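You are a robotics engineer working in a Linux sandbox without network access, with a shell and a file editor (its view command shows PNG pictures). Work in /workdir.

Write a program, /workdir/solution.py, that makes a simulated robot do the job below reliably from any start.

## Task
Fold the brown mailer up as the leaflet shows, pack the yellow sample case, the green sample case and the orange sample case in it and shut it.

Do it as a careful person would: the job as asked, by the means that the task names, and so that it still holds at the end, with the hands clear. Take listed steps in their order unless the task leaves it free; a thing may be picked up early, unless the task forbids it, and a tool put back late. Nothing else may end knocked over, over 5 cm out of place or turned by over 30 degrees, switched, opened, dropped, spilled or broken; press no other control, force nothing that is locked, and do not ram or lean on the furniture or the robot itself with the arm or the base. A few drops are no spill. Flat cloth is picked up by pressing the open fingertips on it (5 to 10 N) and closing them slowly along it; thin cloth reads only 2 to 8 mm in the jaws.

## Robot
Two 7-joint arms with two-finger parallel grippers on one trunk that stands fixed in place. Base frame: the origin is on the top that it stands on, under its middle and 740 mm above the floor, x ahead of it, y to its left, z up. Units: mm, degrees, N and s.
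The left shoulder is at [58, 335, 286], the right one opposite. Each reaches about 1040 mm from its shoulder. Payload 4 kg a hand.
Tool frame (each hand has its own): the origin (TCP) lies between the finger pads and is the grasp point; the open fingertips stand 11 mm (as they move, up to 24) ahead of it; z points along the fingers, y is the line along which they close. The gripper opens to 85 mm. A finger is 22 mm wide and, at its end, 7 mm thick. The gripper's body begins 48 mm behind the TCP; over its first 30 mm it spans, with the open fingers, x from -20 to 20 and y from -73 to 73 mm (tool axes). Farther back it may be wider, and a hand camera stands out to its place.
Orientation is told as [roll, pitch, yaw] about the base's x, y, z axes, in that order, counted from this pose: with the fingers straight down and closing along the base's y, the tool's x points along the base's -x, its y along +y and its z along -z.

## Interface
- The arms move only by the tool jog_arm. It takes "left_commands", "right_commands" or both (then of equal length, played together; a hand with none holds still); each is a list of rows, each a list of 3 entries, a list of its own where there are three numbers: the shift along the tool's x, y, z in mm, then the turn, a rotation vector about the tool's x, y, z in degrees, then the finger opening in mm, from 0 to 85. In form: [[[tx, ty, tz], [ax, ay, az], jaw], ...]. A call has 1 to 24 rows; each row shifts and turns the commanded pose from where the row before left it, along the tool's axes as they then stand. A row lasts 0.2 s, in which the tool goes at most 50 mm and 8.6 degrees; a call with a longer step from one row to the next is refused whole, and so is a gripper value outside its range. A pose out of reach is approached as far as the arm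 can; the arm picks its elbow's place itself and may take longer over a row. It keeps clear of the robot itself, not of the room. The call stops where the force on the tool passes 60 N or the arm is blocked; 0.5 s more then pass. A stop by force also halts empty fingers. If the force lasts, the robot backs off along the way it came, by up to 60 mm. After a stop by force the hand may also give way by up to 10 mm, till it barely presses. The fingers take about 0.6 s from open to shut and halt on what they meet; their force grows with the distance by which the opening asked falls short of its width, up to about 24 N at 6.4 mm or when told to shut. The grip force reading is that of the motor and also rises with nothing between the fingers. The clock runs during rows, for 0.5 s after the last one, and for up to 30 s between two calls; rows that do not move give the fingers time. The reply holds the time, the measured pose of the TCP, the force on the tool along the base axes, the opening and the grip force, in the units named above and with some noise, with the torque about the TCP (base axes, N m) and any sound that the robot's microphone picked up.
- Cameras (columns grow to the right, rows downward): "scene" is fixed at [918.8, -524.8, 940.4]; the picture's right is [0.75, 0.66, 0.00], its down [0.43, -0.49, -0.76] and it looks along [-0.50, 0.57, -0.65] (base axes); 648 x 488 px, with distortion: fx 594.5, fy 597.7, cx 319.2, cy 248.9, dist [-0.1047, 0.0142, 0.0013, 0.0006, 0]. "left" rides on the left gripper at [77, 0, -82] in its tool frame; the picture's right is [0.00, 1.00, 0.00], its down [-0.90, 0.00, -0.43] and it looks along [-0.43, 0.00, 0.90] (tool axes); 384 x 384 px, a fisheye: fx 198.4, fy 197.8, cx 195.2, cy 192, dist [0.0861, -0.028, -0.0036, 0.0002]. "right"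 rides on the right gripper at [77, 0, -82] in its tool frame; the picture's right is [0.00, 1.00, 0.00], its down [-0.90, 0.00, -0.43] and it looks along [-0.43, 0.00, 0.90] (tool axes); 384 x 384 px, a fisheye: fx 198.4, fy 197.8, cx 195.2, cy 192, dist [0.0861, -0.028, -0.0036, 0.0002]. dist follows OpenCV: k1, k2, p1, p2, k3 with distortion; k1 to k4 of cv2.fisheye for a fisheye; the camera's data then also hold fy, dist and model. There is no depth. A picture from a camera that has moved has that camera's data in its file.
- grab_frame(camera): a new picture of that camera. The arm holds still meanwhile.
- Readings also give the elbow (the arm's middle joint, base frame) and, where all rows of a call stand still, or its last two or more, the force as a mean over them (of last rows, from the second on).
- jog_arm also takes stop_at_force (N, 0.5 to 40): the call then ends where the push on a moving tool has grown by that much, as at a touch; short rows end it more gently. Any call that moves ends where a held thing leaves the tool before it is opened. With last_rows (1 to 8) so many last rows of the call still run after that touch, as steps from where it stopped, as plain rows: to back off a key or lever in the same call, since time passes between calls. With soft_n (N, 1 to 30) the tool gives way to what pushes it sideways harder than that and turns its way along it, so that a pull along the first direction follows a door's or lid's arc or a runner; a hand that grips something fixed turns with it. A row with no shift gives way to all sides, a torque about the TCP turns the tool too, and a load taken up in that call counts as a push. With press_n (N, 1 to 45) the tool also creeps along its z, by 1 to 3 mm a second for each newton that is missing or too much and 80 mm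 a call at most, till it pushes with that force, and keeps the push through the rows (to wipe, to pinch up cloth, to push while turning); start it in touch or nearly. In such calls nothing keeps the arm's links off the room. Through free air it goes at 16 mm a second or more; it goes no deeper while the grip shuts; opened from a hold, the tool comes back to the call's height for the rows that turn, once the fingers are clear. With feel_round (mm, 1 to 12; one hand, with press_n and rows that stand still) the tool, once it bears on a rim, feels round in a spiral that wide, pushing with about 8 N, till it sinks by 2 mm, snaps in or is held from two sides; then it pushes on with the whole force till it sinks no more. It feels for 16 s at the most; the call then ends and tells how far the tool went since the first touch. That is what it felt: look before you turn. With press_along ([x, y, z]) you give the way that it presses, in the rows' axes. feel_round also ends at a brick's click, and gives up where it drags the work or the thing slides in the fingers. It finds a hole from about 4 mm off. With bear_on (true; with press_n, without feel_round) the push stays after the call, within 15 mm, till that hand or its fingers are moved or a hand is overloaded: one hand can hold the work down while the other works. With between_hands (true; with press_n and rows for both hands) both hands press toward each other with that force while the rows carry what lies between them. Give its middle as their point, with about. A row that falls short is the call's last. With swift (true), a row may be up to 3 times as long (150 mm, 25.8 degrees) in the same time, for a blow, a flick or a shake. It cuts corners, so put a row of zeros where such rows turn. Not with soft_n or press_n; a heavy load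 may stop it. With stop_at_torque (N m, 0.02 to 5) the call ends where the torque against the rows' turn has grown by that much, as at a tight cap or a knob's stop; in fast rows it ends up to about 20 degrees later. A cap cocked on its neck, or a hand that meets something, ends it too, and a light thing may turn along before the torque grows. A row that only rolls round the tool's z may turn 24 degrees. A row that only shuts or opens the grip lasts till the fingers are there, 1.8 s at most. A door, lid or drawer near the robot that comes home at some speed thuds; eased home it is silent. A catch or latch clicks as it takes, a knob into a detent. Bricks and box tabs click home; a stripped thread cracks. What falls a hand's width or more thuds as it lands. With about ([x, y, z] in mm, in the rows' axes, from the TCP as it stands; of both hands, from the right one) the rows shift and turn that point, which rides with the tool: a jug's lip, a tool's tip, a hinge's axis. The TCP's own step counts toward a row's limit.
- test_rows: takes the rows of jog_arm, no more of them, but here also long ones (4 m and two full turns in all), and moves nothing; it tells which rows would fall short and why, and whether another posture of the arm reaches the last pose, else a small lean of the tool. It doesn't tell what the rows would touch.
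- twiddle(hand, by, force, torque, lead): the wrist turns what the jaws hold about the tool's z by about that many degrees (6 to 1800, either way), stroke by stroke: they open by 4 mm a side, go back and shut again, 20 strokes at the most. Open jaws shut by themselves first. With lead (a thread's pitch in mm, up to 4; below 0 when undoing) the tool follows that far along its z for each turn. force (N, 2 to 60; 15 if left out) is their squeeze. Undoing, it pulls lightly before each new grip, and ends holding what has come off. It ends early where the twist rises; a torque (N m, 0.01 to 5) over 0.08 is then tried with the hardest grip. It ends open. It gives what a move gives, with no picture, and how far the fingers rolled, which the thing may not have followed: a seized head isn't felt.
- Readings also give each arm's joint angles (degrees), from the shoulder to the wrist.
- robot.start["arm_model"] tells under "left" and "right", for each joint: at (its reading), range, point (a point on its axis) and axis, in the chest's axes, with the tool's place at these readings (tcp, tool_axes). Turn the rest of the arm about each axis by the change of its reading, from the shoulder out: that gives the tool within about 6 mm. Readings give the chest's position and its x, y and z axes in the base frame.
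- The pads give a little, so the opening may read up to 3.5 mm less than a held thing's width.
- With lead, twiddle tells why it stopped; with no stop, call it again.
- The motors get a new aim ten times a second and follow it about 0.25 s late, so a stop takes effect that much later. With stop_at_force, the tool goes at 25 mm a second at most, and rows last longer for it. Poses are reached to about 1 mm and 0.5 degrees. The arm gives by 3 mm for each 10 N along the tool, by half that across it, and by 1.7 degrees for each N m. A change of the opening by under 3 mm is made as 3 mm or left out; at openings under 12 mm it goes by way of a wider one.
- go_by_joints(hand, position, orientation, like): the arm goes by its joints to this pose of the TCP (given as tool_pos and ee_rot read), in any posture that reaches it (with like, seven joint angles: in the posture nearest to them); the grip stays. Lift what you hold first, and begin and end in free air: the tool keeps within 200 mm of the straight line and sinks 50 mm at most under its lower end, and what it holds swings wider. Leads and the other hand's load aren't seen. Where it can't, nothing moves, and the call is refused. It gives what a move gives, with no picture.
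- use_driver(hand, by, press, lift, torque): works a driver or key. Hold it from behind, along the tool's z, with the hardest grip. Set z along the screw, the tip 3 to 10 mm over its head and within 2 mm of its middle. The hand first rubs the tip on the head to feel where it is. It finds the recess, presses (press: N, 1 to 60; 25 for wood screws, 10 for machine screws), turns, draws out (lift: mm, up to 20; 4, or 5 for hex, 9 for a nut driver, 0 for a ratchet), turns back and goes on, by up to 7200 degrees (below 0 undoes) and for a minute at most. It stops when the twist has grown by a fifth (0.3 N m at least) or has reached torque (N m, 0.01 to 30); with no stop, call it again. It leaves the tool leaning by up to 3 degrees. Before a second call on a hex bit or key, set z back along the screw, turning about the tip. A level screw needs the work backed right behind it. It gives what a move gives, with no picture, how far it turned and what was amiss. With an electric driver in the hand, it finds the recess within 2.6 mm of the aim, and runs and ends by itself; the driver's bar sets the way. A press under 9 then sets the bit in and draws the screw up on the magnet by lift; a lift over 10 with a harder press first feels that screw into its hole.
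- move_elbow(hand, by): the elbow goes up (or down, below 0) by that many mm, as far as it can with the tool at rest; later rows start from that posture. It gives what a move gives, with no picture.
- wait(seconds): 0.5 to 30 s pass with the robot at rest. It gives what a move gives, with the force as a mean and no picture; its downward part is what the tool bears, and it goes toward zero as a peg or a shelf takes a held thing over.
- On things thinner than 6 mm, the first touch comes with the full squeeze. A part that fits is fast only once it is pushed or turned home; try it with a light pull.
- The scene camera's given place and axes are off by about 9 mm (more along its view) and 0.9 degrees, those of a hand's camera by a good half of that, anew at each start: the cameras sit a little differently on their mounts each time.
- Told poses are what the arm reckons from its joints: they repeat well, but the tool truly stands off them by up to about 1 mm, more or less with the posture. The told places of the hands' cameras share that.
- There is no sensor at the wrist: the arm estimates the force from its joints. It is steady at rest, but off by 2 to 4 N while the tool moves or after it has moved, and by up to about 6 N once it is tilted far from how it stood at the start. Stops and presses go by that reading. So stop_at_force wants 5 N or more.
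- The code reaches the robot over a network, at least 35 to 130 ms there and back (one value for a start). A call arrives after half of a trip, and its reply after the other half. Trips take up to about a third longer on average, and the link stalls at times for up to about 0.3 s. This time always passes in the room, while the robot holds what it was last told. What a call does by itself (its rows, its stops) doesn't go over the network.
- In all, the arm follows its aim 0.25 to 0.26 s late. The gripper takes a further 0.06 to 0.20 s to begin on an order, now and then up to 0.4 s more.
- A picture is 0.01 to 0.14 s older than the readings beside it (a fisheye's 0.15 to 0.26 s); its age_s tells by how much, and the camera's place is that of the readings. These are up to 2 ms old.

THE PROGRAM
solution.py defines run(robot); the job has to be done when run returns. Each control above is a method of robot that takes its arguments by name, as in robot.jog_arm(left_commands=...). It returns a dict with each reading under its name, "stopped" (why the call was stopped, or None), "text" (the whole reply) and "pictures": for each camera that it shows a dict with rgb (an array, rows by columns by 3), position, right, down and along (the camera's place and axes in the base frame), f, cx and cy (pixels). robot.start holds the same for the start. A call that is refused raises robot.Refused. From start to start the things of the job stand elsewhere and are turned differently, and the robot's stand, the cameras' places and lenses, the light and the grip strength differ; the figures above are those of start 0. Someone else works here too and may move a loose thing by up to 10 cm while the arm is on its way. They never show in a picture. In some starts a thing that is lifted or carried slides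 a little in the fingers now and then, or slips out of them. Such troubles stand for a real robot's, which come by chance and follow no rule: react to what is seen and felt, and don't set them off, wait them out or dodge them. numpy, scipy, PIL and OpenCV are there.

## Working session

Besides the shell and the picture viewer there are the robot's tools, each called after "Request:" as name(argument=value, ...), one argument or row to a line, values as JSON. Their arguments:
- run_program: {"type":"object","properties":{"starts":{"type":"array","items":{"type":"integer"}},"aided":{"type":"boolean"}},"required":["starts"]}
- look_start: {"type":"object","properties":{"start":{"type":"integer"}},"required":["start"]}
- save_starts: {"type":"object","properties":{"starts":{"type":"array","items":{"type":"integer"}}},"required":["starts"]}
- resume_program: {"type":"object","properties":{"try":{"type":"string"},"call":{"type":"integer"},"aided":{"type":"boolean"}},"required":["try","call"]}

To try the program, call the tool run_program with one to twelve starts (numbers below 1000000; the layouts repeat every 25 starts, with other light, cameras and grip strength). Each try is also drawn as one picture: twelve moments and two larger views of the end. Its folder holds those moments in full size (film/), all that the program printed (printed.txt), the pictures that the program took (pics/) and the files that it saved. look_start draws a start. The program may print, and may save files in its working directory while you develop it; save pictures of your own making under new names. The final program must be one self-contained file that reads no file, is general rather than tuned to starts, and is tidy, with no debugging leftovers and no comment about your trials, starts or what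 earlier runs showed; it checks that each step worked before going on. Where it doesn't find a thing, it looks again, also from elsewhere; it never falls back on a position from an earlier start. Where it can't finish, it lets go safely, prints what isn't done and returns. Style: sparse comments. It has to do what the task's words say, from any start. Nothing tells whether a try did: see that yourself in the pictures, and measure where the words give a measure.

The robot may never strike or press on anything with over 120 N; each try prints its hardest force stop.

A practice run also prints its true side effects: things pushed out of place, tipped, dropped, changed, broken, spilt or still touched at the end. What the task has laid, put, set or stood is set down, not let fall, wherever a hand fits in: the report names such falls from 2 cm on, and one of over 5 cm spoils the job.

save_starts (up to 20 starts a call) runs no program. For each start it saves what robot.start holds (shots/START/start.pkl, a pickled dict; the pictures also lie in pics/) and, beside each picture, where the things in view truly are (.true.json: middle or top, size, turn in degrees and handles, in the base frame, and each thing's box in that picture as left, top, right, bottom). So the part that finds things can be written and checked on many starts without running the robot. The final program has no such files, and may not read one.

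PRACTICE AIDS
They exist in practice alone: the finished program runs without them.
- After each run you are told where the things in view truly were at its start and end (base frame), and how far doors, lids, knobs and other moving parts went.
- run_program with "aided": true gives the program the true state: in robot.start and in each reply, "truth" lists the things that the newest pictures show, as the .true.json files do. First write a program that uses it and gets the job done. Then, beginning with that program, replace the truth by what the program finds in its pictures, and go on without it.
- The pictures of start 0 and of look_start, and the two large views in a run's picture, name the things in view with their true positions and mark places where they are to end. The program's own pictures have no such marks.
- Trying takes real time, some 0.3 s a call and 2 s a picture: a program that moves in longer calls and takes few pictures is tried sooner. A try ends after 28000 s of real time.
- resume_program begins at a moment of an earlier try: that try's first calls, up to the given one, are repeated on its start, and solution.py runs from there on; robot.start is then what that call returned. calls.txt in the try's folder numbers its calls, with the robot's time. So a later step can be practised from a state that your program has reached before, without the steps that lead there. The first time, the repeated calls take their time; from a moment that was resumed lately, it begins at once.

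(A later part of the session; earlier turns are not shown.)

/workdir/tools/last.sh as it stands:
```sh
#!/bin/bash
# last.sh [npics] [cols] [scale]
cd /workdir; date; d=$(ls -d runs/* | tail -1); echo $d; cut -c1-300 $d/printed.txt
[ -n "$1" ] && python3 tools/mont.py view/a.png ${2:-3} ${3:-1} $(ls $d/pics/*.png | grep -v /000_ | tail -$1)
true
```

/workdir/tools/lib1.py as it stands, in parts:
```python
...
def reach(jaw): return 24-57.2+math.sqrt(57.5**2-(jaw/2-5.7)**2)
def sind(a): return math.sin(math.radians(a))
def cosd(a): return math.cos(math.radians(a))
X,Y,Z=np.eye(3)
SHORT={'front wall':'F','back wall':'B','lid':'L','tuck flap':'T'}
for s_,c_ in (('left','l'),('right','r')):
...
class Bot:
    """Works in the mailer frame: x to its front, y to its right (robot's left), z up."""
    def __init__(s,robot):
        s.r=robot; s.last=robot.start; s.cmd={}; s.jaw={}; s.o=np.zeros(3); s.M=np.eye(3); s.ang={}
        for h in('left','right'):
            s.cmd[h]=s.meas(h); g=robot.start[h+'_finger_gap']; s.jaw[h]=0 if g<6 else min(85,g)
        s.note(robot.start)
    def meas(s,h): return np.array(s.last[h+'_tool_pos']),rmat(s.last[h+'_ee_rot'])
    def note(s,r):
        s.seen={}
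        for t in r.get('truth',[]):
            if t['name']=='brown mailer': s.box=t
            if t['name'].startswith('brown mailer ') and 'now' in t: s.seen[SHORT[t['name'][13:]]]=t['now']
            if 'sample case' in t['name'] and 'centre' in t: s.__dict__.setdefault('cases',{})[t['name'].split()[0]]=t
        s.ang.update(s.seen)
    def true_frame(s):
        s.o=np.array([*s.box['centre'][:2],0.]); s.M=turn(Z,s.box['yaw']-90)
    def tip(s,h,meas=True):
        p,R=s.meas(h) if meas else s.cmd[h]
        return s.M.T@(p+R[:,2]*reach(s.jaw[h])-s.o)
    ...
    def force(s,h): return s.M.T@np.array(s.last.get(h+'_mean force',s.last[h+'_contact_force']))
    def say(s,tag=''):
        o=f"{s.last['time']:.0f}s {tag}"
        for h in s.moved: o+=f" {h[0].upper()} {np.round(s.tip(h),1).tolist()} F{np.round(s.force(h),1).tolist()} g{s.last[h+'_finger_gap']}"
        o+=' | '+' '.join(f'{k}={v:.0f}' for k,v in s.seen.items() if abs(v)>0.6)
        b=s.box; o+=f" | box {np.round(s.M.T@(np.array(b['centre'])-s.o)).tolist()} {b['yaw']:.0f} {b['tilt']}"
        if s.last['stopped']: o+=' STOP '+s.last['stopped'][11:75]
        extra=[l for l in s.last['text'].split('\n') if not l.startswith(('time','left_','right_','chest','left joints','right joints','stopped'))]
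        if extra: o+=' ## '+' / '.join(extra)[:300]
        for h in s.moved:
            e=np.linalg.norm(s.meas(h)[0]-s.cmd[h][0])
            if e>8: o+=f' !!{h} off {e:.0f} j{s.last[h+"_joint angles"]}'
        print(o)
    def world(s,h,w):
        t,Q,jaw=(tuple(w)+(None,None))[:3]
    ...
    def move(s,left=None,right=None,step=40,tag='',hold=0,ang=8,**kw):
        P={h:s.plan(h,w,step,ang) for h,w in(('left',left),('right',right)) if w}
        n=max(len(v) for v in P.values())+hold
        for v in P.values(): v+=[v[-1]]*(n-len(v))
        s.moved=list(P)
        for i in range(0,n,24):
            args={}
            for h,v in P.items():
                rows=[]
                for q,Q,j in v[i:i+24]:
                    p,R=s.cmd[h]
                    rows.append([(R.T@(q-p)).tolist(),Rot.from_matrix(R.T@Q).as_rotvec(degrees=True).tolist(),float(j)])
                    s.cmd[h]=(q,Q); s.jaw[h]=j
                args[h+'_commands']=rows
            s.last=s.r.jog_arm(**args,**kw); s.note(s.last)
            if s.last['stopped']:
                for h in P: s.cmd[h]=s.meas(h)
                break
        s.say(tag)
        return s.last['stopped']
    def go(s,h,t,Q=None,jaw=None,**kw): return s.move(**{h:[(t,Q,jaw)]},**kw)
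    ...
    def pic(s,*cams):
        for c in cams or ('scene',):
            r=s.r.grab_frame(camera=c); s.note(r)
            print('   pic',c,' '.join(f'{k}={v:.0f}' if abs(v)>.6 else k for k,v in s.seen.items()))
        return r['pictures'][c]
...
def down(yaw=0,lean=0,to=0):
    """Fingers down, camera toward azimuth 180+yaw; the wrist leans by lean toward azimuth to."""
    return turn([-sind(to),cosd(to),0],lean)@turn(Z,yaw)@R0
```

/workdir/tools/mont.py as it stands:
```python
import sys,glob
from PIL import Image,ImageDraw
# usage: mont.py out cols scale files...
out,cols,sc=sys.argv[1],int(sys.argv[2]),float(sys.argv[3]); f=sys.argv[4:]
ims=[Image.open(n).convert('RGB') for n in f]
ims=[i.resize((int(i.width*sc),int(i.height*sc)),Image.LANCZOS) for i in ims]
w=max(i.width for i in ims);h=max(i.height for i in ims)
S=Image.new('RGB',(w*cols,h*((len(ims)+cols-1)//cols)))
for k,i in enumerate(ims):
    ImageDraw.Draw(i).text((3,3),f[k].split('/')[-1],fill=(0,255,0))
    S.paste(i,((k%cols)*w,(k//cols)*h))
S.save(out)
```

Request:
run_program(
  starts=[18],
  aided=true,
)

```text
start 18: the program ran to its end; ended at 46 s after 34 calls; force stops 0; side effects: mailer is still touched; picture: runs/010_start18/film.png
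truly, at the start (base frame, mm): brown mailer middle [260.0, 45.0, 2.0], turned 92.0 degrees; yellow sample case middle [319.0, -342.0, 9.0], turned -31.0 degrees; brown mailer inside top [256.0, 45.0, 3.0], turned 92.0 degrees; green sample case middle [45.0, -206.0, 9.0], turned 39.0 degrees; orange sample case middle [326.0, 329.0, 9.0], turned -90.0 degrees; brown mailer right front ear middle [340.0, 167.0, 2.0], turned to -0.0 degrees (shut 90.0, open 0.0); brown mailer front wall middle [345.0, 48.0, 2.0], turned to 0.0 degrees (shut 90.0, open 0.0); brown mailer right outer wall middle [255.0, 175.0, 2.0], turned to -0.0 degrees (shut 90.0, open 0.0); brown mailer right wall top middle [254.0, 209.0, 2.0], turned to 0.0 degrees (shut 90.0, open 0.0); brown mailer right inner wall middle [253.0, 244.0, 2.0], turned to 0.0 degrees (shut 90.0, open 0.0); brown mailer left front ear middle [349.0, -71.0, 2.0], turned to -0.0 degrees (shut 90.0, open 0.0); brown mailer right back ear middle [172.0, 160.0, 2.0], turned to 0.0 degrees (shut 90.0, open 0.0); brown mailer back wall middle [175.0, 41.0, 2.0], turned to -0.0 degrees (shut 90.0, open 0.0); brown mailer left outer wall middle [265.0, -85.0, 2.0], turned to -0.0 degrees (shut 90.0, open 0.0); red cord reel middle [260.0, -425.0, 15.0], turned 90.0 degrees; brown mailer left inner wall middle [268.0, -154.0, 2.0], turned to 0.0 degrees (shut 90.0, open 0.0)
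truly, at the end (base frame, mm): brown mailer middle [259.0, 44.0, 2.0], turned 92.0 degrees; yellow sample case middle [319.0, -342.0, 9.0], turned -31.0 degrees; brown mailer inside top [255.0, 44.0, 3.0], turned 92.0 degrees; green sample case middle [45.0, -206.0, 9.0], turned 39.0 degrees; orange sample case middle [326.0, 329.0, 9.0], turned -90.0 degrees; brown mailer back wall middle [173.0, 42.0, 2.0], turned to 0.0 degrees (shut 90.0, open 0.0); brown mailer front wall middle [344.0, 47.0, 6.0], turned to 9.1 degrees (shut 90.0, open 0.0); brown mailer right back ear middle [171.0, 160.0, 2.0], turned to 0.1 degrees (shut 90.0, open 0.0); brown mailer right outer wall middle [255.0, 174.0, 2.0], turned to 0.4 degrees (shut 90.0, open 0.0); brown mailer left front ear middle [346.0, -72.0, 6.0], turned to -0.0 degrees (shut 90.0, open 0.0); brown mailer lid middle [90.0, 39.0, 2.0], turned to 0.1 degrees (shut 90.0, open 0.0); brown mailer right wall top middle [254.0, 209.0, 2.0], turned to -0.0 degrees (shut 90.0, open 0.0); brown mailer left back ear middle [179.0, -77.0, 2.0], turned to 0.0 degrees (shut 90.0, open 0.0); brown mailer right front ear middle [339.0, 165.0, 6.0], turned to -0.0 degrees (shut 90.0, open 0.0); brown mailer left outer wall middle [263.0, -86.0, 2.0], turned to 0.4 degrees (shut 90.0, open 0.0); brown mailer right lid wing middle [86.0, 149.0, 2.0], turned to 0.0 degrees (shut 90.0, open 0.0)
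truly, parts that move: brown mailer right front ear turns from 90 (shut) to 0 (open) degrees: -0 at the start, -0 to -0 on the way, -0 at the end; brown mailer front wall turns from 90 (shut) to 0 (open) degrees: 0 at the start, 0 to 10.7 on the way, 9.1 at the end; brown mailer right outer wall turns from 90 (shut) to 0 (open) degrees: -0 at the start, -0 to 0.9 on the way, 0.4 at the end; brown mailer right wall top turns from 90 (shut) to 0 (open) degrees: 0 at the start, 0 to 0 on the way, -0 at the end; brown mailer right inner wall turns from 90 (shut) to 0 (open) degrees: 0 at the start, 0 to 0 on the way, -0 at the end; brown mailer left front ear turns from 90 (shut) to 0 (open) degrees: -0 at the start, -0 to -0 on the way, -0 at the end; brown mailer right back ear turns from 90 (shut) to 0 (open) degrees: 0 at the start, 0 to 0.1 on the way, 0.1 at the end; brown mailer back wall turns from 90 (shut) to 0 (open) degrees: -0 at the start, -0 to 6.3 on the way, 0 at the end
 19.9, 5.3] F[-1.2, -0.8, 16.3] g81.2 |  | box [0.0, 0.0, 2.0] 92 0
10s  R [132.9, -19.4, 59.3] F[-0.1, 0.1, -0.3] g0.0 |  | box [0.0, 0.0, 2.0] 92 0
10s  R [132.4, -20.1, 5.4] F[-0.1, 1.7, -1.0] g0.0 |  | box [0.0, 0.0, 2.0] 92 0
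12s  R [132.9, -20.2, 0.3] F[0.2, 1.4, -1.1] g0.0 |  | box [0.0, 0.0, 2.0] 92 0
13s  R [129.2, -19.9, 0.5] F[1.0, 1.5, -1.0] g0.0 |  | box [0.0, 0.0, 2.0] 92 0
14s  R [128.8, -20.2, 0.4] F[3.4, 1.1, -1.1] g0.0 |  | box [0.0, 0.0, 2.0] 92 0
15s  R [128.8, -20.2, 0.8] F[5.3, 0.9, -1.2] g0.0 |  | box [0.0, 0.0, 2.0] 92 0
16s 3 R [128.4, -20.4, 3.3] F[5.2, 0.7, -2.2] g0.0 | F=3 | box [0.0, 0.0, 2.0] 92 0
18s 6 R [128.5, -20.2, 6.0] F[5.0, 0.5, -2.5] g0.0 | F=4 | box [0.0, 0.0, 2.0] 92 0
19s 10 R [128.0, -20.4, 10.3] F[5.1, 0.7, -2.6] g0.0 | F=5 B=2 | box [0.0, 0.0, 3.0] 92 1
21s 20 R [126.6, -21.0, 20.5] F[6.9, -0.4, -2.1] g0.0 | F=7 B=4 | box [-0.0, -1.0, 5.0] 92 4
22s 30 R [124.4, -20.8, 30.4] F[10.2, -0.8, -1.1] g0.0 | F=11 B=6 ro=1 lo=1 | box [-1.0, -1.0, 7.0] 92 6
25s 45 R [107.9, -19.7, 41.2] F[1.5, 1.3, -0.8] g0.0 | F=9 | box [-1.0, -1.0, 2.0] 92 0
27s 60 R [95.8, -19.5, 50.7] F[0.4, 1.6, -1.5] g0.0 | F=9 | box [-1.0, -1.0, 2.0] 92 0
   pic scene B F=9 rbe ro lfe L lbe rt rfe lo rw
   pic right B F=9 rbe ro lfe L lbe rt rfe lo rw
29s  R [80.3, -20.3, 47.8] F[0.9, 1.6, -0.2] g0.0 | F=9 | box [-1.0, -1.0, 2.0] 92 0
30s  R [69.9, -20.0, 47.2] F[0.5, 0.9, -0.5] g0.0 | F=9 | box [-1.0, -1.0, 2.0] 92 0
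31s  R [65.1, -19.7, 47.1] F[0.2, 0.6, -1.1] g0.0 | F=9 | box [-1.0, -1.0, 2.0] 92 0
   pic scene B F=9 rbe ro lfe L lo lbe rt rfe rw
   pic right B F=9 rbe ro lfe L lo lbe rt rfe rw
33s  R [70.1, -20.0, 44.2] F[-0.1, 0.8, -1.3] g0.0 | F=9 | box [-1.0, -1.0, 2.0] 92 0
34s  R [79.6, -19.6, 44.5] F[-0.3, 0.1, -0.8] g0.0 | F=9 | box [-1.0, -1.0, 2.0] 92 0
36s  R [100.1, -20.1, 44.4] F[0.1, 0.2, -1.3] g0.0 | F=9 | box [-1.0, -1.0, 2.0] 92 0
38s  R [65.2, -19.5, 44.6] F[0.7, 0.2, -1.8] g0.0 | F=9 | box [-1.0, -1.0, 2.0] 92 0
40s  R [55.3, -19.6, 44.3] F[0.6, 0.6, -2.0] g0.0 | F=9 | box [-1.0, -1.0, 2.0] 92 0
41s  R [45.3, -20.3, 44.4] F[0.3, 1.4, -1.4] g0.0 | F=9 | box [-1.0, -1.0, 2.0] 92 0
42s  R [59.6, -19.8, 44.1] F[0.2, 1.7, -1.0] g0.0 | F=9 | box [-1.0, -1.0, 2.0] 92 0
44s  R [69.5, -20.3, 44.3] F[-0.5, 2.3, -0.6] g0.0 | F=9 | box [-1.0, -1.0, 2.0] 92 0
45s  R [89.7, -20.3, 44.0] F[0.6, 1.0, -0.9] g0.0 | F=9 | box [-1.0, -1.0, 2.0] 92 0
   pic scene B F=9 rbe ro lfe L rt lbe rfe lo rw
   pic right B F=9 rbe ro lfe L rt lbe rfe lo rw
```

```bash
cd /workdir; tools/last.sh 6 4 1 | head -16
```

```text
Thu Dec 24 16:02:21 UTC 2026
runs/010_start18
3s  L [-20.2, 20.3, 200.4] F[-1.5, -2.0, 0.8] g81.2 R [127.9, -199.9, 199.5] F[0.5, 1.5, 0.1] g0.0 |  | box [0.0, 0.0, 2.0] 92 0
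5s  L [-30.2, 20.5, 9.7] F[-0.2, -2.2, 2.9] g81.2 |  | box [0.0, 0.0, 2.0] 92 0
7s  L [-30.3, 19.9, 5.3] F[-1.2, -0.8, 16.3] g81.2 |  | box [0.0, 0.0, 2.0] 92 0
10s  R [132.9, -19.4, 59.3] F[-0.1, 0.1, -0.3] g0.0 |  | box [0.0, 0.0, 2.0] 92 0
10s  R [132.4, -20.1, 5.4] F[-0.1, 1.7, -1.0] g0.0 |  | box [0.0, 0.0, 2.0] 92 0
12s  R [132.9, -20.2, 0.3] F[0.2, 1.4, -1.1] g0.0 |  | box [0.0, 0.0, 2.0] 92 0
13s  R [129.2, -19.9, 0.5] F[1.0, 1.5, -1.0] g0.0 |  | box [0.0, 0.0, 2.0] 92 0
14s  R [128.8, -20.2, 0.4] F[3.4, 1.1, -1.1] g0.0 |  | box [0.0, 0.0, 2.0] 92 0
15s  R [128.8, -20.2, 0.8] F[5.3, 0.9, -1.2] g0.0 |  | box [0.0, 0.0, 2.0] 92 0
16s 3 R [128.4, -20.4, 3.3] F[5.2, 0.7, -2.2] g0.0 | F=3 | box [0.0, 0.0, 2.0] 92 0
18s 6 R [128.5, -20.2, 6.0] F[5.0, 0.5, -2.5] g0.0 | F=4 | box [0.0, 0.0, 2.0] 92 0
19s 10 R [128.0, -20.4, 10.3] F[5.1, 0.7, -2.6] g0.0 | F=5 B=2 | box [0.0, 0.0, 3.0] 92 1
21s 20 R [126.6, -21.0, 20.5] F[6.9, -0.4, -2.1] g0.0 | F=7 B=4 | box [-0.0, -1.0, 5.0] 92 4
22s 30 R [124.4, -20.8, 30.4] F[10.2, -0.8, -1.1] g0.0 | F=11 B=6 ro=1 lo=1 | box [-1.0, -1.0, 7.0] 92 6
```

```bash
cd /workdir; cat tools/lib1.py > solution.py; cat >> solution.py <<'E'
def run(robot):
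    b=Bot(robot); b.true_frame()
    b.move(left=[([-20,20,200],down(0,32,180),80)],right=[([128,-200,200],down(-90,0,0),0)])
    b.move(left=[([25,0,15],None)]); b.go('left',[25,0,4],step=3,hold=1)
    b.go('right',[133,-0,60],down(-180,0,0))
    b.go('right',[133,-0,6]); z=0.6
    b.go('right',[133,-0,z],step=3)
    b.go('right',[126,0,z],step=3)
    for a in (10,20,30,45,60):
        b.go('right',[54+11+61*cosd(a),0,z+58*sind(a)],hold=2,step=4,tag=a)
    b.go('right',[115,0,48],step=5,hold=3)
    b.go('right',[115,0,45],down(-180,20,0),step=5)
    b.pic('scene','right')
    for x in (90,80,70,65):
        b.go('right',[x,0,45],hold=2,step=5)
    b.pic('scene','right')
    for x in (70,80,100):
        b.go('right',[x,0,45],hold=2,step=5)
    b.go('left',[25,0,15]); b.go('left',[-10,0,15]);  b.go('left',[-10,0,4],step=3)
    for x in (65,55,45,60,70,90):
        b.go('right',[x,0,45],hold=2,step=5)
    b.pic('scene','right')
    b.last=robot.wait(seconds=10); b.note(b.last); b.say()
E
```

```text
(no output)
```

Request:
run_program(
  starts=[18],
  aided=true,
)

```text
start 18: the program ran to its end; ended at 59 s after 37 calls; force stops 0; side effects: mailer is still touched; picture: runs/011_start18/film.png
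truly, at the start (base frame, mm): brown mailer middle [260.0, 45.0, 2.0], turned 92.0 degrees; yellow sample case middle [319.0, -342.0, 9.0], turned -31.0 degrees; brown mailer inside top [256.0, 45.0, 3.0], turned 92.0 degrees; green sample case middle [45.0, -206.0, 9.0], turned 39.0 degrees; orange sample case middle [326.0, 329.0, 9.0], turned -90.0 degrees; brown mailer right front ear middle [340.0, 167.0, 2.0], turned to -0.0 degrees (shut 90.0, open 0.0); brown mailer front wall middle [345.0, 48.0, 2.0], turned to 0.0 degrees (shut 90.0, open 0.0); brown mailer right outer wall middle [255.0, 175.0, 2.0], turned to -0.0 degrees (shut 90.0, open 0.0); brown mailer right wall top middle [254.0, 209.0, 2.0], turned to 0.0 degrees (shut 90.0, open 0.0); brown mailer right inner wall middle [253.0, 244.0, 2.0], turned to 0.0 degrees (shut 90.0, open 0.0); brown mailer left front ear middle [349.0, -71.0, 2.0], turned to -0.0 degrees (shut 90.0, open 0.0); brown mailer right back ear middle [172.0, 160.0, 2.0], turned to 0.0 degrees (shut 90.0, open 0.0); brown mailer back wall middle [175.0, 41.0, 2.0], turned to -0.0 degrees (shut 90.0, open 0.0); brown mailer left outer wall middle [265.0, -85.0, 2.0], turned to -0.0 degrees (shut 90.0, open 0.0); red cord reel middle [260.0, -425.0, 15.0], turned 90.0 degrees; brown mailer left inner wall middle [268.0, -154.0, 2.0], turned to 0.0 degrees (shut 90.0, open 0.0)
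truly, at the end (base frame, mm): brown mailer middle [260.0, 45.0, 2.0], turned 92.0 degrees; yellow sample case middle [319.0, -342.0, 9.0], turned -31.0 degrees; brown mailer inside top [256.0, 45.0, 3.0], turned 92.0 degrees; green sample case middle [45.0, -206.0, 9.0], turned 39.0 degrees; orange sample case middle [326.0, 329.0, 9.0], turned -90.0 degrees; brown mailer front wall middle [346.0, 48.0, 2.0], turned to 0.0 degrees (shut 90.0, open 0.0); brown mailer back wall middle [175.0, 42.0, 2.0], turned to 0.0 degrees (shut 90.0, open 0.0); brown mailer left outer wall middle [265.0, -85.0, 2.0], turned to 0.0 degrees (shut 90.0, open 0.0); brown mailer right outer wall middle [255.0, 175.0, 2.0], turned to 0.0 degrees (shut 90.0, open 0.0); brown mailer left front ear middle [349.0, -70.0, 2.0], turned to 0.0 degrees (shut 90.0, open 0.0); brown mailer right front ear middle [340.0, 167.0, 2.0], turned to 0.0 degrees (shut 90.0, open 0.0); brown mailer left back ear middle [181.0, -77.0, 2.0], turned to 0.0 degrees (shut 90.0, open 0.0); brown mailer right back ear middle [172.0, 160.0, 2.0], turned to 0.0 degrees (shut 90.0, open 0.0); brown mailer lid middle [91.0, 38.0, 2.0], turned to -0.0 degrees (shut 90.0, open 0.0); brown mailer left wall top middle [267.0, -120.0, 2.0], turned to -0.0 degrees (shut 90.0, open 0.0); brown mailer right wall top middle [254.0, 210.0, 2.0], turned to -0.0 degrees (shut 90.0, open 0.0)
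truly, parts that move: brown mailer right front ear turns from 90 (shut) to 0 (open) degrees: -0 at the start, -0 to -0 on the way, 0 at the end; brown mailer front wall turns from 90 (shut) to 0 (open) degrees: 0 at the start, 0 to 0 on the way, 0 at the end; brown mailer right outer wall turns from 90 (shut) to 0 (open) degrees: -0 at the start, -0 to -0 on the way, 0 at the end; brown mailer right wall top turns from 90 (shut) to 0 (open) degrees: 0 at the start, 0 to 0 on the way, -0 at the end; brown mailer right inner wall turns from 90 (shut) to 0 (open) degrees: 0 at the start, 0 to 0 on the way, 0 at the end; brown mailer left front ear turns from 90 (shut) to 0 (open) degrees: -0 at the start, -0 to -0 on the way, 0 at the end; brown mailer right back ear turns from 90 (shut) to 0 (open) degrees: 0 at the start, 0 to 0 on the way, 0 at the end; brown mailer back wall turns from 90 (shut) to 0 (open) degrees: -0 at the start, -0 to -0 on the way, 0 at the end
.0] 92 0
11s  R [133.0, 0.6, 5.5] F[0.9, 0.2, -0.8] g0.0 |  | box [0.0, 0.0, 2.0] 92 0
12s  R [132.7, 0.2, 0.1] F[1.3, 0.3, -0.5] g0.0 |  | box [0.0, 0.0, 2.0] 92 0
13s  R [125.9, -0.2, -0.0] F[1.2, 0.3, -0.8] g0.0 |  | box [0.0, 0.0, 2.0] 92 0
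15s 10 R [124.9, 0.5, 10.9] F[1.3, 0.3, -0.7] g0.0 |  | box [0.0, 0.0, 2.0] 92 0
16s 20 R [122.2, 0.8, 20.0] F[1.2, 0.4, -1.0] g0.0 |  | box [0.0, 0.0, 2.0] 92 0
18s 30 R [117.8, 0.1, 30.4] F[1.0, 0.7, -0.9] g0.0 |  | box [0.0, 0.0, 2.0] 92 0
20s 45 R [108.0, 0.4, 42.1] F[0.2, 0.8, -1.0] g0.0 |  | box [0.0, 0.0, 2.0] 92 0
21s 60 R [95.3, 0.1, 51.0] F[-0.4, 0.8, 0.4] g0.0 |  | box [0.0, 0.0, 2.0] 92 0
23s  R [114.4, 0.0, 48.0] F[-0.4, 0.9, 0.3] g0.0 |  | box [0.0, 0.0, 2.0] 92 0
25s  R [114.7, 0.5, 45.6] F[-0.2, 2.3, -1.1] g0.0 |  | box [0.0, 0.0, 2.0] 92 0
   pic scene F B lo ro lfe rfe lbe rbe lt rt L
   pic right F B lo ro lfe rfe lbe rbe lt rt L
27s  R [89.7, 0.4, 45.3] F[0.5, 2.0, -1.5] g0.0 |  | box [0.0, 0.0, 2.0] 92 0
28s  R [79.9, 0.1, 45.1] F[0.6, 1.9, -1.0] g0.0 |  | box [0.0, 0.0, 2.0] 92 0
30s  R [69.9, 0.1, 45.9] F[0.8, 1.6, -1.4] g0.0 |  | box [0.0, 0.0, 2.0] 92 0
31s  R [64.7, -0.0, 45.6] F[0.3, 1.6, -1.4] g0.0 |  | box [0.0, 0.0, 2.0] 92 0
   pic scene F B lo ro lfe rfe lbe rbe lt rt L
   pic right F B lo ro lfe rfe lbe rbe lt rt L
32s  R [69.4, 0.5, 45.6] F[0.3, 1.3, -0.8] g0.0 |  | box [0.0, 0.0, 2.0] 92 0
33s  R [79.5, 0.6, 45.6] F[-0.5, 1.9, -0.3] g0.0 |  | box [0.0, 0.0, 2.0] 92 0
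35s  R [99.6, 0.3, 44.8] F[-0.8, 1.4, -0.6] g0.0 |  | box [0.0, 0.0, 2.0] 92 0
36s  L [24.2, 0.2, 14.8] F[-2.2, -2.0, 1.3] g80.9 |  | box [0.0, 0.0, 2.0] 92 0 STOP row 1 (left hand): the held thing left the tool; the commanded p
37s  L [-10.1, 0.3, 15.1] F[-0.6, -2.6, 1.5] g80.9 |  | box [0.0, 0.0, 2.0] 92 0
39s  L [-10.6, -0.8, 7.6] F[-2.4, -1.9, 12.1] g81.2 |  | box [0.0, 0.0, 2.0] 92 0
41s  R [65.0, 0.8, 45.1] F[-0.3, 1.3, -0.3] g0.0 |  | box [0.0, 0.0, 2.0] 92 0
42s  R [54.3, 0.7, 45.4] F[0.1, 1.7, -0.5] g0.0 |  | box [0.0, 0.0, 2.0] 92 0
44s  R [44.8, 0.7, 44.8] F[-0.5, 2.3, -0.4] g0.0 |  | box [0.0, 0.0, 2.0] 92 0
45s  R [59.5, 0.2, 45.2] F[0.0, 1.1, -0.4] g0.0 |  | box [0.0, 0.0, 2.0] 92 0
46s  R [69.8, 0.3, 45.0] F[0.4, 1.2, -0.6] g0.0 |  | box [0.0, 0.0, 2.0] 92 0
48s  R [89.3, 0.2, 45.2] F[0.1, 0.9, -1.7] g0.0 |  | box [0.0, 0.0, 2.0] 92 0
   pic scene F B lo ro lfe rfe lbe rbe L lt rt
   pic right F B lo ro lfe rfe lbe rbe L lt rt
59s  R [89.3, 0.2, 45.3] F[0.2, 0.9, -1.9] g0.0 |  | box [0.0, 0.0, 2.0] 92 0
```

```bash
cd /workdir; tools/last.sh 6 4 1 | head -16
```

```text
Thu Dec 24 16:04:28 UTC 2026
runs/011_start18
3s  L [-19.9, 20.1, 199.7] F[-1.9, -2.4, 2.0] g81.2 R [127.5, -199.8, 200.4] F[0.0, 0.6, -0.1] g0.0 |  | box [0.0, 0.0, 2.0] 92 0
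5s  L [24.4, 0.2, 14.7] F[-1.2, -1.4, 2.4] g81.2 |  | box [0.0, 0.0, 2.0] 92 0
7s  L [24.9, -0.8, 7.3] F[-3.1, -1.7, 13.3] g80.9 |  | box [0.0, 0.0, 2.0] 92 0
10s  R [132.5, 0.4, 59.7] F[-0.4, 0.5, -0.9] g0.0 |  | box [0.0, 0.0, 2.0] 92 0
11s  R [133.0, 0.6, 5.5] F[0.9, 0.2, -0.8] g0.0 |  | box [0.0, 0.0, 2.0] 92 0
12s  R [132.7, 0.2, 0.1] F[1.3, 0.3, -0.5] g0.0 |  | box [0.0, 0.0, 2.0] 92 0
13s  R [125.9, -0.2, -0.0] F[1.2, 0.3, -0.8] g0.0 |  | box [0.0, 0.0, 2.0] 92 0
15s 10 R [124.9, 0.5, 10.9] F[1.3, 0.3, -0.7] g0.0 |  | box [0.0, 0.0, 2.0] 92 0
16s 20 R [122.2, 0.8, 20.0] F[1.2, 0.4, -1.0] g0.0 |  | box [0.0, 0.0, 2.0] 92 0
18s 30 R [117.8, 0.1, 30.4] F[1.0, 0.7, -0.9] g0.0 |  | box [0.0, 0.0, 2.0] 92 0
20s 45 R [108.0, 0.4, 42.1] F[0.2, 0.8, -1.0] g0.0 |  | box [0.0, 0.0, 2.0] 92 0
21s 60 R [95.3, 0.1, 51.0] F[-0.4, 0.8, 0.4] g0.0 |  | box [0.0, 0.0, 2.0] 92 0
23s  R [114.4, 0.0, 48.0] F[-0.4, 0.9, 0.3] g0.0 |  | box [0.0, 0.0, 2.0] 92 0
25s  R [114.7, 0.5, 45.6] F[-0.2, 2.3, -1.1] g0.0 |  | box [0.0, 0.0, 2.0] 92 0
```

```bash
cd /workdir; python3 - <<'E'
s=open('tools/lib1.py').read()
s=s.replace("""            if s.last['stopped']:
                for h in P: s.cmd[h]=s.meas(h)
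                break
""","""            if s.last['stopped']:
                for h in P: s.cmd[h]=s.meas(h)
                if 'held thing left' in s.last['stopped']:
                    rest={h:[(s.M.T@(v[-1][0]+v[-1][1][:,2]*reach(v[-1][2])-s.o),s.M.T@v[-1][1],v[-1][2])] for h,v in P.items()}
                    return s.move(**rest,step=step,tag=str(tag)+' (again)',hold=hold)
                break
""")
s=s.replace("""{np.round(s.tip(h),1).tolist()} F{np.round(s.force(h),1).tolist()} g{s.last[h+'_finger_gap']}\"""","""{fmt(s.tip(h))} F{fmt(s.force(h))} g{s.last[h+'_finger_gap']:.0f}\"""")
s=s.replace("""box {np.round(s.M.T@(np.array(b['centre'])-s.o)).tolist()} {b['yaw']:.0f} {b['tilt']}""","""{fmt(s.M.T@(np.array(b['centre'])-s.o),0)} {b['yaw']:.0f} {b['tilt']}""")
s=s.replace("X,Y,Z=np.eye(3)","X,Y,Z=np.eye(3)\ndef fmt(v,n=1): return '('+' '.join(f'{x:.{n}f}' for x in v)+')'")
s=s.replace("        print(o)\n","        print(o)\n")
s=s.replace("        s.say(tag)\n","        if tag!='.' or s.last['stopped'] or 'reach' in s.last['text']: s.say(tag)\n")
open('tools/lib1.py','w').write(s)
E
cat tools/lib1.py > solution.py; cat >> solution.py <<'E'
def run(robot):
    b=Bot(robot); b.true_frame(); r=-30
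    b.move(left=[([-20,20,200],down(0,32,180),80)],right=[([128,-200,200],down(-90,0,0),0)],tag='.')
    b.move(left=[([25,0,15],None)],tag='.'); b.go('left',[25,0,4],step=3,hold=1)
    b.go('right',[133,r,60],down(-180,0,0),tag='.')
    b.go('right',[133,r,6],tag='.'); z=0.6
    b.go('right',[133,r,z],step=3)
    b.go('right',[126,r,z],step=3)
    for a in (10,20,30,45,60):
        b.go('right',[54+11+61*cosd(a),r,z+58*sind(a)],hold=2,step=4,tag=a)
    b.go('right',[115,r,48],step=5,hold=3)
    b.go('right',[115,r,45],down(-180,20,0),step=5)
    for x in (90,80,70,65):
        b.go('right',[x,r,45],hold=2,step=5)
    b.pic('scene','right')
    for x in (70,80,100):
        b.go('right',[x,r,45],hold=2,step=5)
    b.go('left',[25,0,15],tag='.'); b.go('left',[-10,0,15],tag='.');  b.go('left',[-10,0,4],step=3)
    for x in (65,55,45,60,70,90):
        b.go('right',[x,r,45],hold=2,step=5)
    b.pic('scene','right')
    b.last=robot.wait(seconds=10); b.note(b.last); b.say()
E
```

```text
(no output)
```

Request:
run_program(
  starts=[18],
  aided=true,
)

```text
start 18: the program ran to its end; ended at 59 s after 36 calls; force stops 0; side effects: mailer is still touched; picture: runs/012_start18/film.png
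truly, at the start (base frame, mm): brown mailer middle [260.0, 45.0, 2.0], turned 92.0 degrees; yellow sample case middle [319.0, -342.0, 9.0], turned -31.0 degrees; brown mailer inside top [256.0, 45.0, 3.0], turned 92.0 degrees; green sample case middle [45.0, -206.0, 9.0], turned 39.0 degrees; orange sample case middle [326.0, 329.0, 9.0], turned -90.0 degrees; brown mailer right front ear middle [340.0, 167.0, 2.0], turned to -0.0 degrees (shut 90.0, open 0.0); brown mailer front wall middle [345.0, 48.0, 2.0], turned to 0.0 degrees (shut 90.0, open 0.0); brown mailer right outer wall middle [255.0, 175.0, 2.0], turned to -0.0 degrees (shut 90.0, open 0.0); brown mailer right wall top middle [254.0, 209.0, 2.0], turned to 0.0 degrees (shut 90.0, open 0.0); brown mailer right inner wall middle [253.0, 244.0, 2.0], turned to 0.0 degrees (shut 90.0, open 0.0); brown mailer left front ear middle [349.0, -71.0, 2.0], turned to -0.0 degrees (shut 90.0, open 0.0); brown mailer right back ear middle [172.0, 160.0, 2.0], turned to 0.0 degrees (shut 90.0, open 0.0); brown mailer back wall middle [175.0, 41.0, 2.0], turned to -0.0 degrees (shut 90.0, open 0.0); brown mailer left outer wall middle [265.0, -85.0, 2.0], turned to -0.0 degrees (shut 90.0, open 0.0); red cord reel middle [260.0, -425.0, 15.0], turned 90.0 degrees; brown mailer left inner wall middle [268.0, -154.0, 2.0], turned to 0.0 degrees (shut 90.0, open 0.0)
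truly, at the end (base frame, mm): brown mailer middle [260.0, 44.0, 2.0], turned 92.0 degrees; yellow sample case middle [319.0, -342.0, 9.0], turned -31.0 degrees; brown mailer inside top [256.0, 44.0, 3.0], turned 92.0 degrees; green sample case middle [45.0, -206.0, 9.0], turned 39.0 degrees; orange sample case middle [326.0, 329.0, 9.0], turned -90.0 degrees; brown mailer back wall middle [174.0, 41.0, 2.0], turned to 0.0 degrees (shut 90.0, open 0.0); brown mailer front wall middle [345.0, 47.0, 2.0], turned to 0.0 degrees (shut 90.0, open 0.0); brown mailer left front ear middle [348.0, -72.0, 2.0], turned to 0.0 degrees (shut 90.0, open 0.0); brown mailer right outer wall middle [256.0, 174.0, 2.0], turned to 0.0 degrees (shut 90.0, open 0.0); brown mailer left outer wall middle [265.0, -86.0, 2.0], turned to 0.0 degrees (shut 90.0, open 0.0); brown mailer right back ear middle [172.0, 160.0, 2.0], turned to 0.0 degrees (shut 90.0, open 0.0); brown mailer left back ear middle [180.0, -77.0, 2.0], turned to 0.0 degrees (shut 90.0, open 0.0); brown mailer lid middle [91.0, 38.0, 2.0], turned to -0.0 degrees (shut 90.0, open 0.0); brown mailer right front ear middle [340.0, 166.0, 2.0], turned to 0.0 degrees (shut 90.0, open 0.0); brown mailer right wall top middle [254.0, 209.0, 2.0], turned to -0.0 degrees (shut 90.0, open 0.0); brown mailer left wall top middle [266.0, -121.0, 2.0], turned to -0.0 degrees (shut 90.0, open 0.0)
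truly, parts that move: brown mailer right front ear turns from 90 (shut) to 0 (open) degrees: -0 at the start, -0 to -0 on the way, 0 at the end; brown mailer front wall turns from 90 (shut) to 0 (open) degrees: 0 at the start, 0 to 7.8 on the way, 0 at the end; brown mailer right outer wall turns from 90 (shut) to 0 (open) degrees: -0 at the start, -0 to -0 on the way, 0 at the end; brown mailer right wall top turns from 90 (shut) to 0 (open) degrees: 0 at the start, 0 to 0 on the way, -0 at the end; brown mailer right inner wall turns from 90 (shut) to 0 (open) degrees: 0 at the start, 0 to 0 on the way, 0 at the end; brown mailer left front ear turns from 90 (shut) to 0 (open) degrees: -0 at the start, -0 to -0 on the way, 0 at the end; brown mailer right back ear turns from 90 (shut) to 0 (open) degrees: 0 at the start, 0 to 0 on the way, 0 at the end; brown mailer back wall turns from 90 (shut) to 0 (open) degrees: -0 at the start, -0 to -0 on the way, 0 at the end
7s  L (24.2 0.1 7.6) F(-3.3 -0.2 11.4) g80 |  | (0 0 2) 92 0
12s  R (132.6 -29.8 -0.0) F(0.8 1.0 -0.9) g0 |  | (0 0 2) 92 0
13s  R (128.7 -29.8 0.4) F(5.0 0.0 -0.8) g0 |  | (0 0 2) 92 0
15s 10 R (127.3 -30.3 10.2) F(5.7 0.7 -2.0) g0 | F=8 | (-0 -1 2) 92 0
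16s 20 R (122.4 -30.2 21.0) F(0.9 0.7 -0.7) g0 |  | (-0 -1 2) 92 0
18s 30 R (117.7 -30.2 29.5) F(0.4 0.9 -0.7) g0 |  | (-0 -1 2) 92 0
20s 45 R (108.2 -29.7 42.1) F(-0.2 1.1 -1.5) g0 |  | (-0 -1 2) 92 0
21s 60 R (95.1 -29.7 51.2) F(-0.3 1.1 -0.2) g0 |  | (-0 -1 2) 92 0
23s  R (114.6 -30.2 48.6) F(-0.5 1.1 0.0) g0 |  | (-0 -1 2) 92 0
24s  R (114.5 -30.1 45.2) F(0.4 2.2 -0.8) g0 |  | (-0 -1 2) 92 0
26s  R (89.7 -29.7 45.1) F(0.3 1.4 -1.7) g0 |  | (-0 -1 2) 92 0
28s  R (80.2 -29.9 45.5) F(0.4 1.5 -1.1) g0 |  | (-0 -1 2) 92 0
29s  R (70.3 -29.4 45.1) F(0.3 1.3 -1.4) g0 |  | (-0 -1 2) 92 0
30s  R (64.9 -29.9 44.9) F(0.1 1.4 -1.5) g0 |  | (-0 -1 2) 92 0
   pic scene F B lfe ro lo rfe rbe lbe rt lt L
   pic right F B lfe ro lo rfe rbe lbe rt lt L
32s  R (70.2 -30.3 44.7) F(0.2 0.9 -1.5) g0 |  | (-0 -1 2) 92 0
33s  R (79.6 -30.2 45.1) F(-0.0 1.1 -0.8) g0 |  | (-0 -1 2) 92 0
35s  R (99.6 -30.2 45.4) F(-0.7 0.6 -0.3) g0 |  | (-0 -1 2) 92 0
36s . (again) L (25.2 -0.0 15.1) F(-1.3 -2.7 2.1) g79 |  | (-0 -1 2) 92 0
39s  L (-10.2 -0.2 7.8) F(-0.8 -2.6 13.8) g80 |  | (-0 -1 2) 92 0
41s  R (64.6 -30.0 45.7) F(-0.3 1.1 -0.5) g0 |  | (-0 -1 2) 92 0
42s  R (55.0 -30.6 45.2) F(0.1 1.5 -0.7) g0 |  | (-0 -1 2) 92 0
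44s  R (44.3 -30.2 45.9) F(-0.5 2.2 -0.4) g0 |  | (-0 -1 2) 92 0
45s  R (59.5 -30.5 45.5) F(-0.2 1.2 -0.6) g0 |  | (-0 -1 2) 92 0
47s  R (69.4 -30.9 45.5) F(-0.4 1.3 -0.6) g0 |  | (-0 -1 2) 92 0
48s  R (89.8 -30.5 44.8) F(-0.1 0.6 -1.5) g0 |  | (-0 -1 2) 92 0
   pic scene B F lfe ro lo rbe lbe L rfe rt lt
   pic right B F lfe ro lo rbe lbe L rfe rt lt
59s  R (89.7 -30.4 45.0) F(-0.2 0.6 -1.4) g0 |  | (-0 -1 2) 92 0
```

```bash
cd /workdir; tools/last.sh 4 2 1.3 | head -3
```

```text
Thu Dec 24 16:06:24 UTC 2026
runs/012_start18
7s  L (24.2 0.1 7.6) F(-3.3 -0.2 11.4) g80 |  | (0 0 2) 92 0
```

View /workdir/view/a.png

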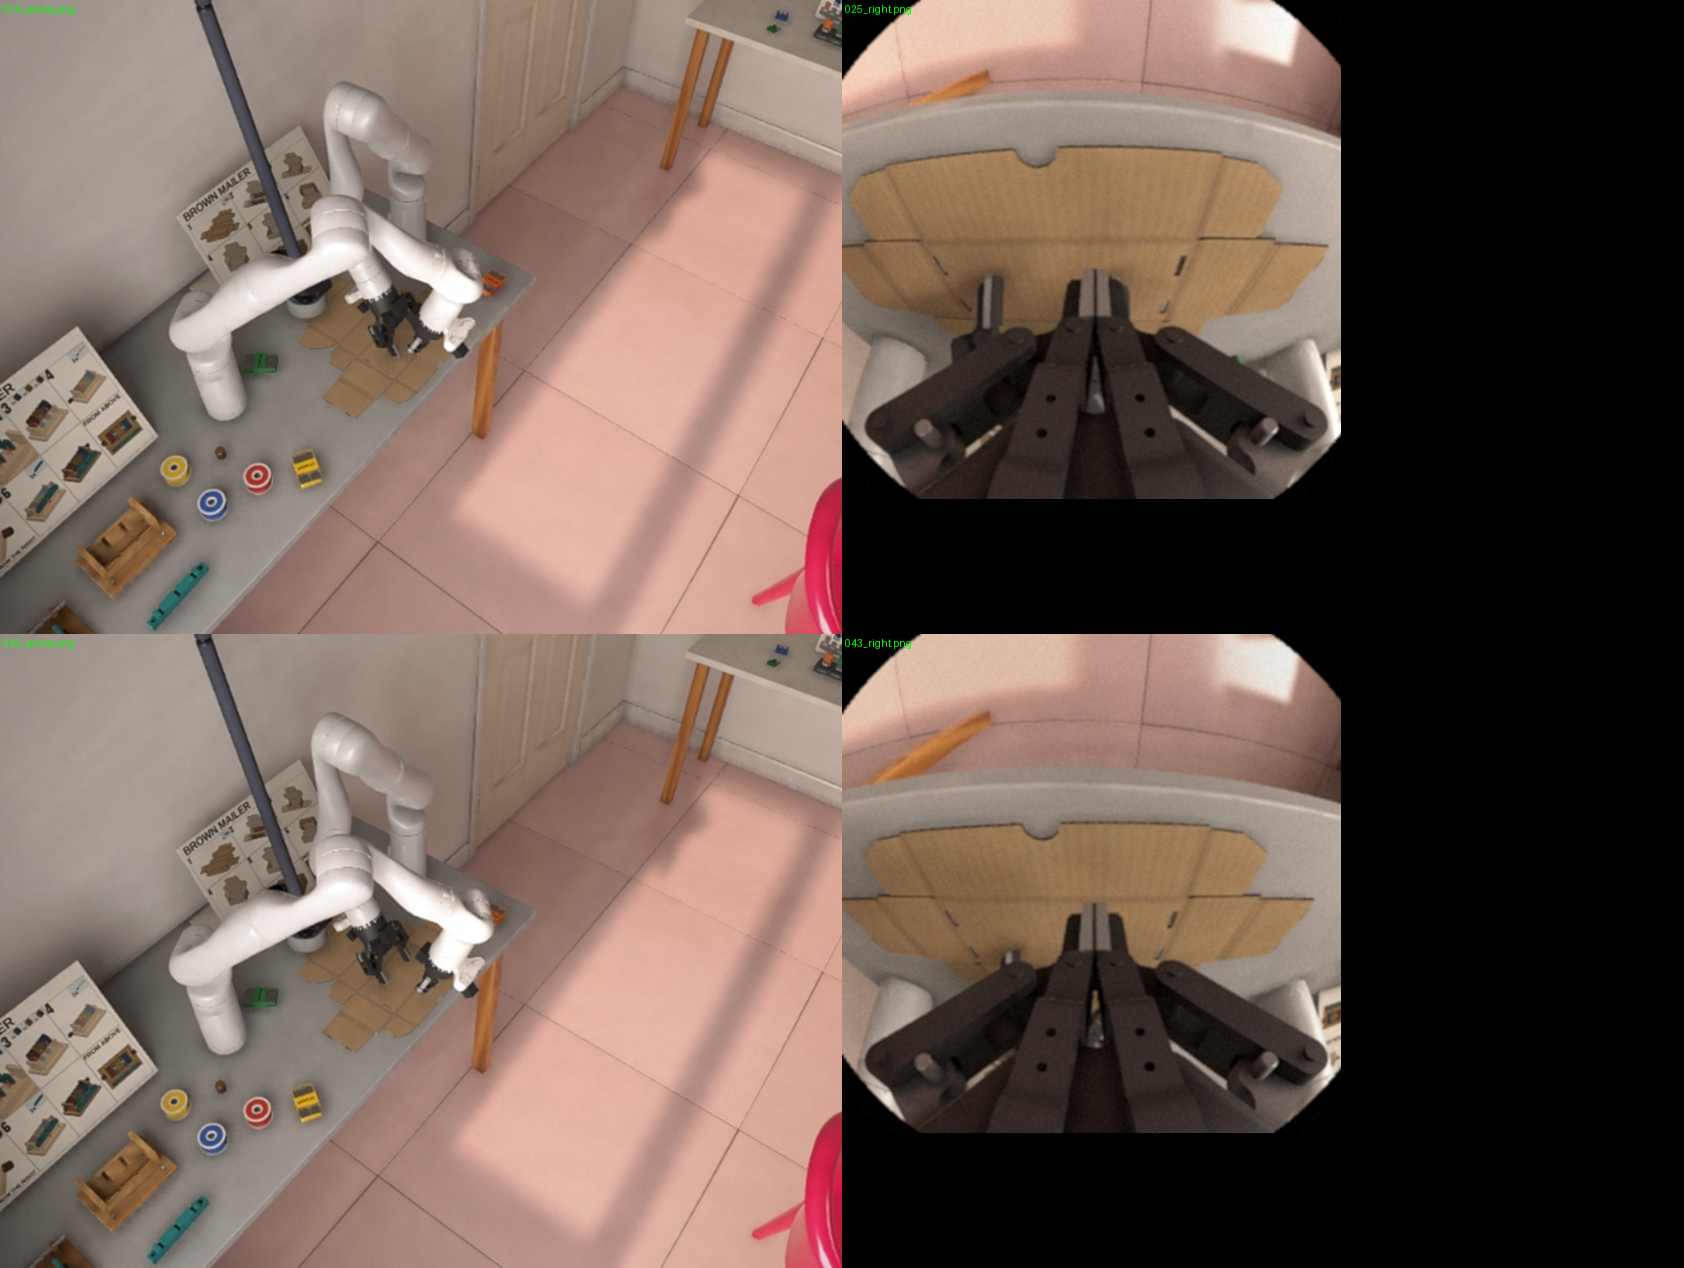

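```bash
cd /workdir; cat tools/lib1.py > solution.py; cat >> solution.py <<'E'
def run(robot):
    b=Bot(robot); b.true_frame(); r=-30
    b.move(left=[([-20,20,200],down(0,32,180),80)],right=[([128,-200,200],down(-90,0,0),0)],tag='.')
    b.move(left=[([25,0,15],None)],tag='.'); b.go('left',[25,0,4],step=3,hold=1)
    b.go('right',[133,r,60],down(-180,0,0),tag='.')
    b.go('right',[133,r,6],tag='.')
    for lift in (5,9,13):
        b.go('right',[135,r,-0.3],step=6,tag='.')
        b.move(right=[([126,r,-0.3],),([126,r,lift],),([135,r,lift],)],step=15,tag=lift)
    b.go('right',[135,r,0.5],step=6,tag='.')
    b.move(right=[([126,r,0.5],)]+[([54+11+61*cosd(a),r,60*sind(a)-8],) for a in (20,30,40,50,60)],step=15)
    b.go('right',[125,r,45],step=5,hold=3)
    b.go('right',[125,r,45],down(-180,20,0),step=5,tag='.')
    for x in (80,65):
        b.go('right',[x,r,45],hold=2,step=5)
    for x in (75,100):
        b.go('right',[x,r,45],hold=2,step=5)
    b.go('left',[25,0,15],tag='.'); b.go('left',[-10,0,15],tag='.');  b.go('left',[-10,0,4],step=3)
    for x in (55,45,60,90):
        b.go('right',[x,r,45],hold=2,step=5)
    b.last=robot.wait(seconds=5); b.note(b.last); b.say()
E
```

```text
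(no output)
```

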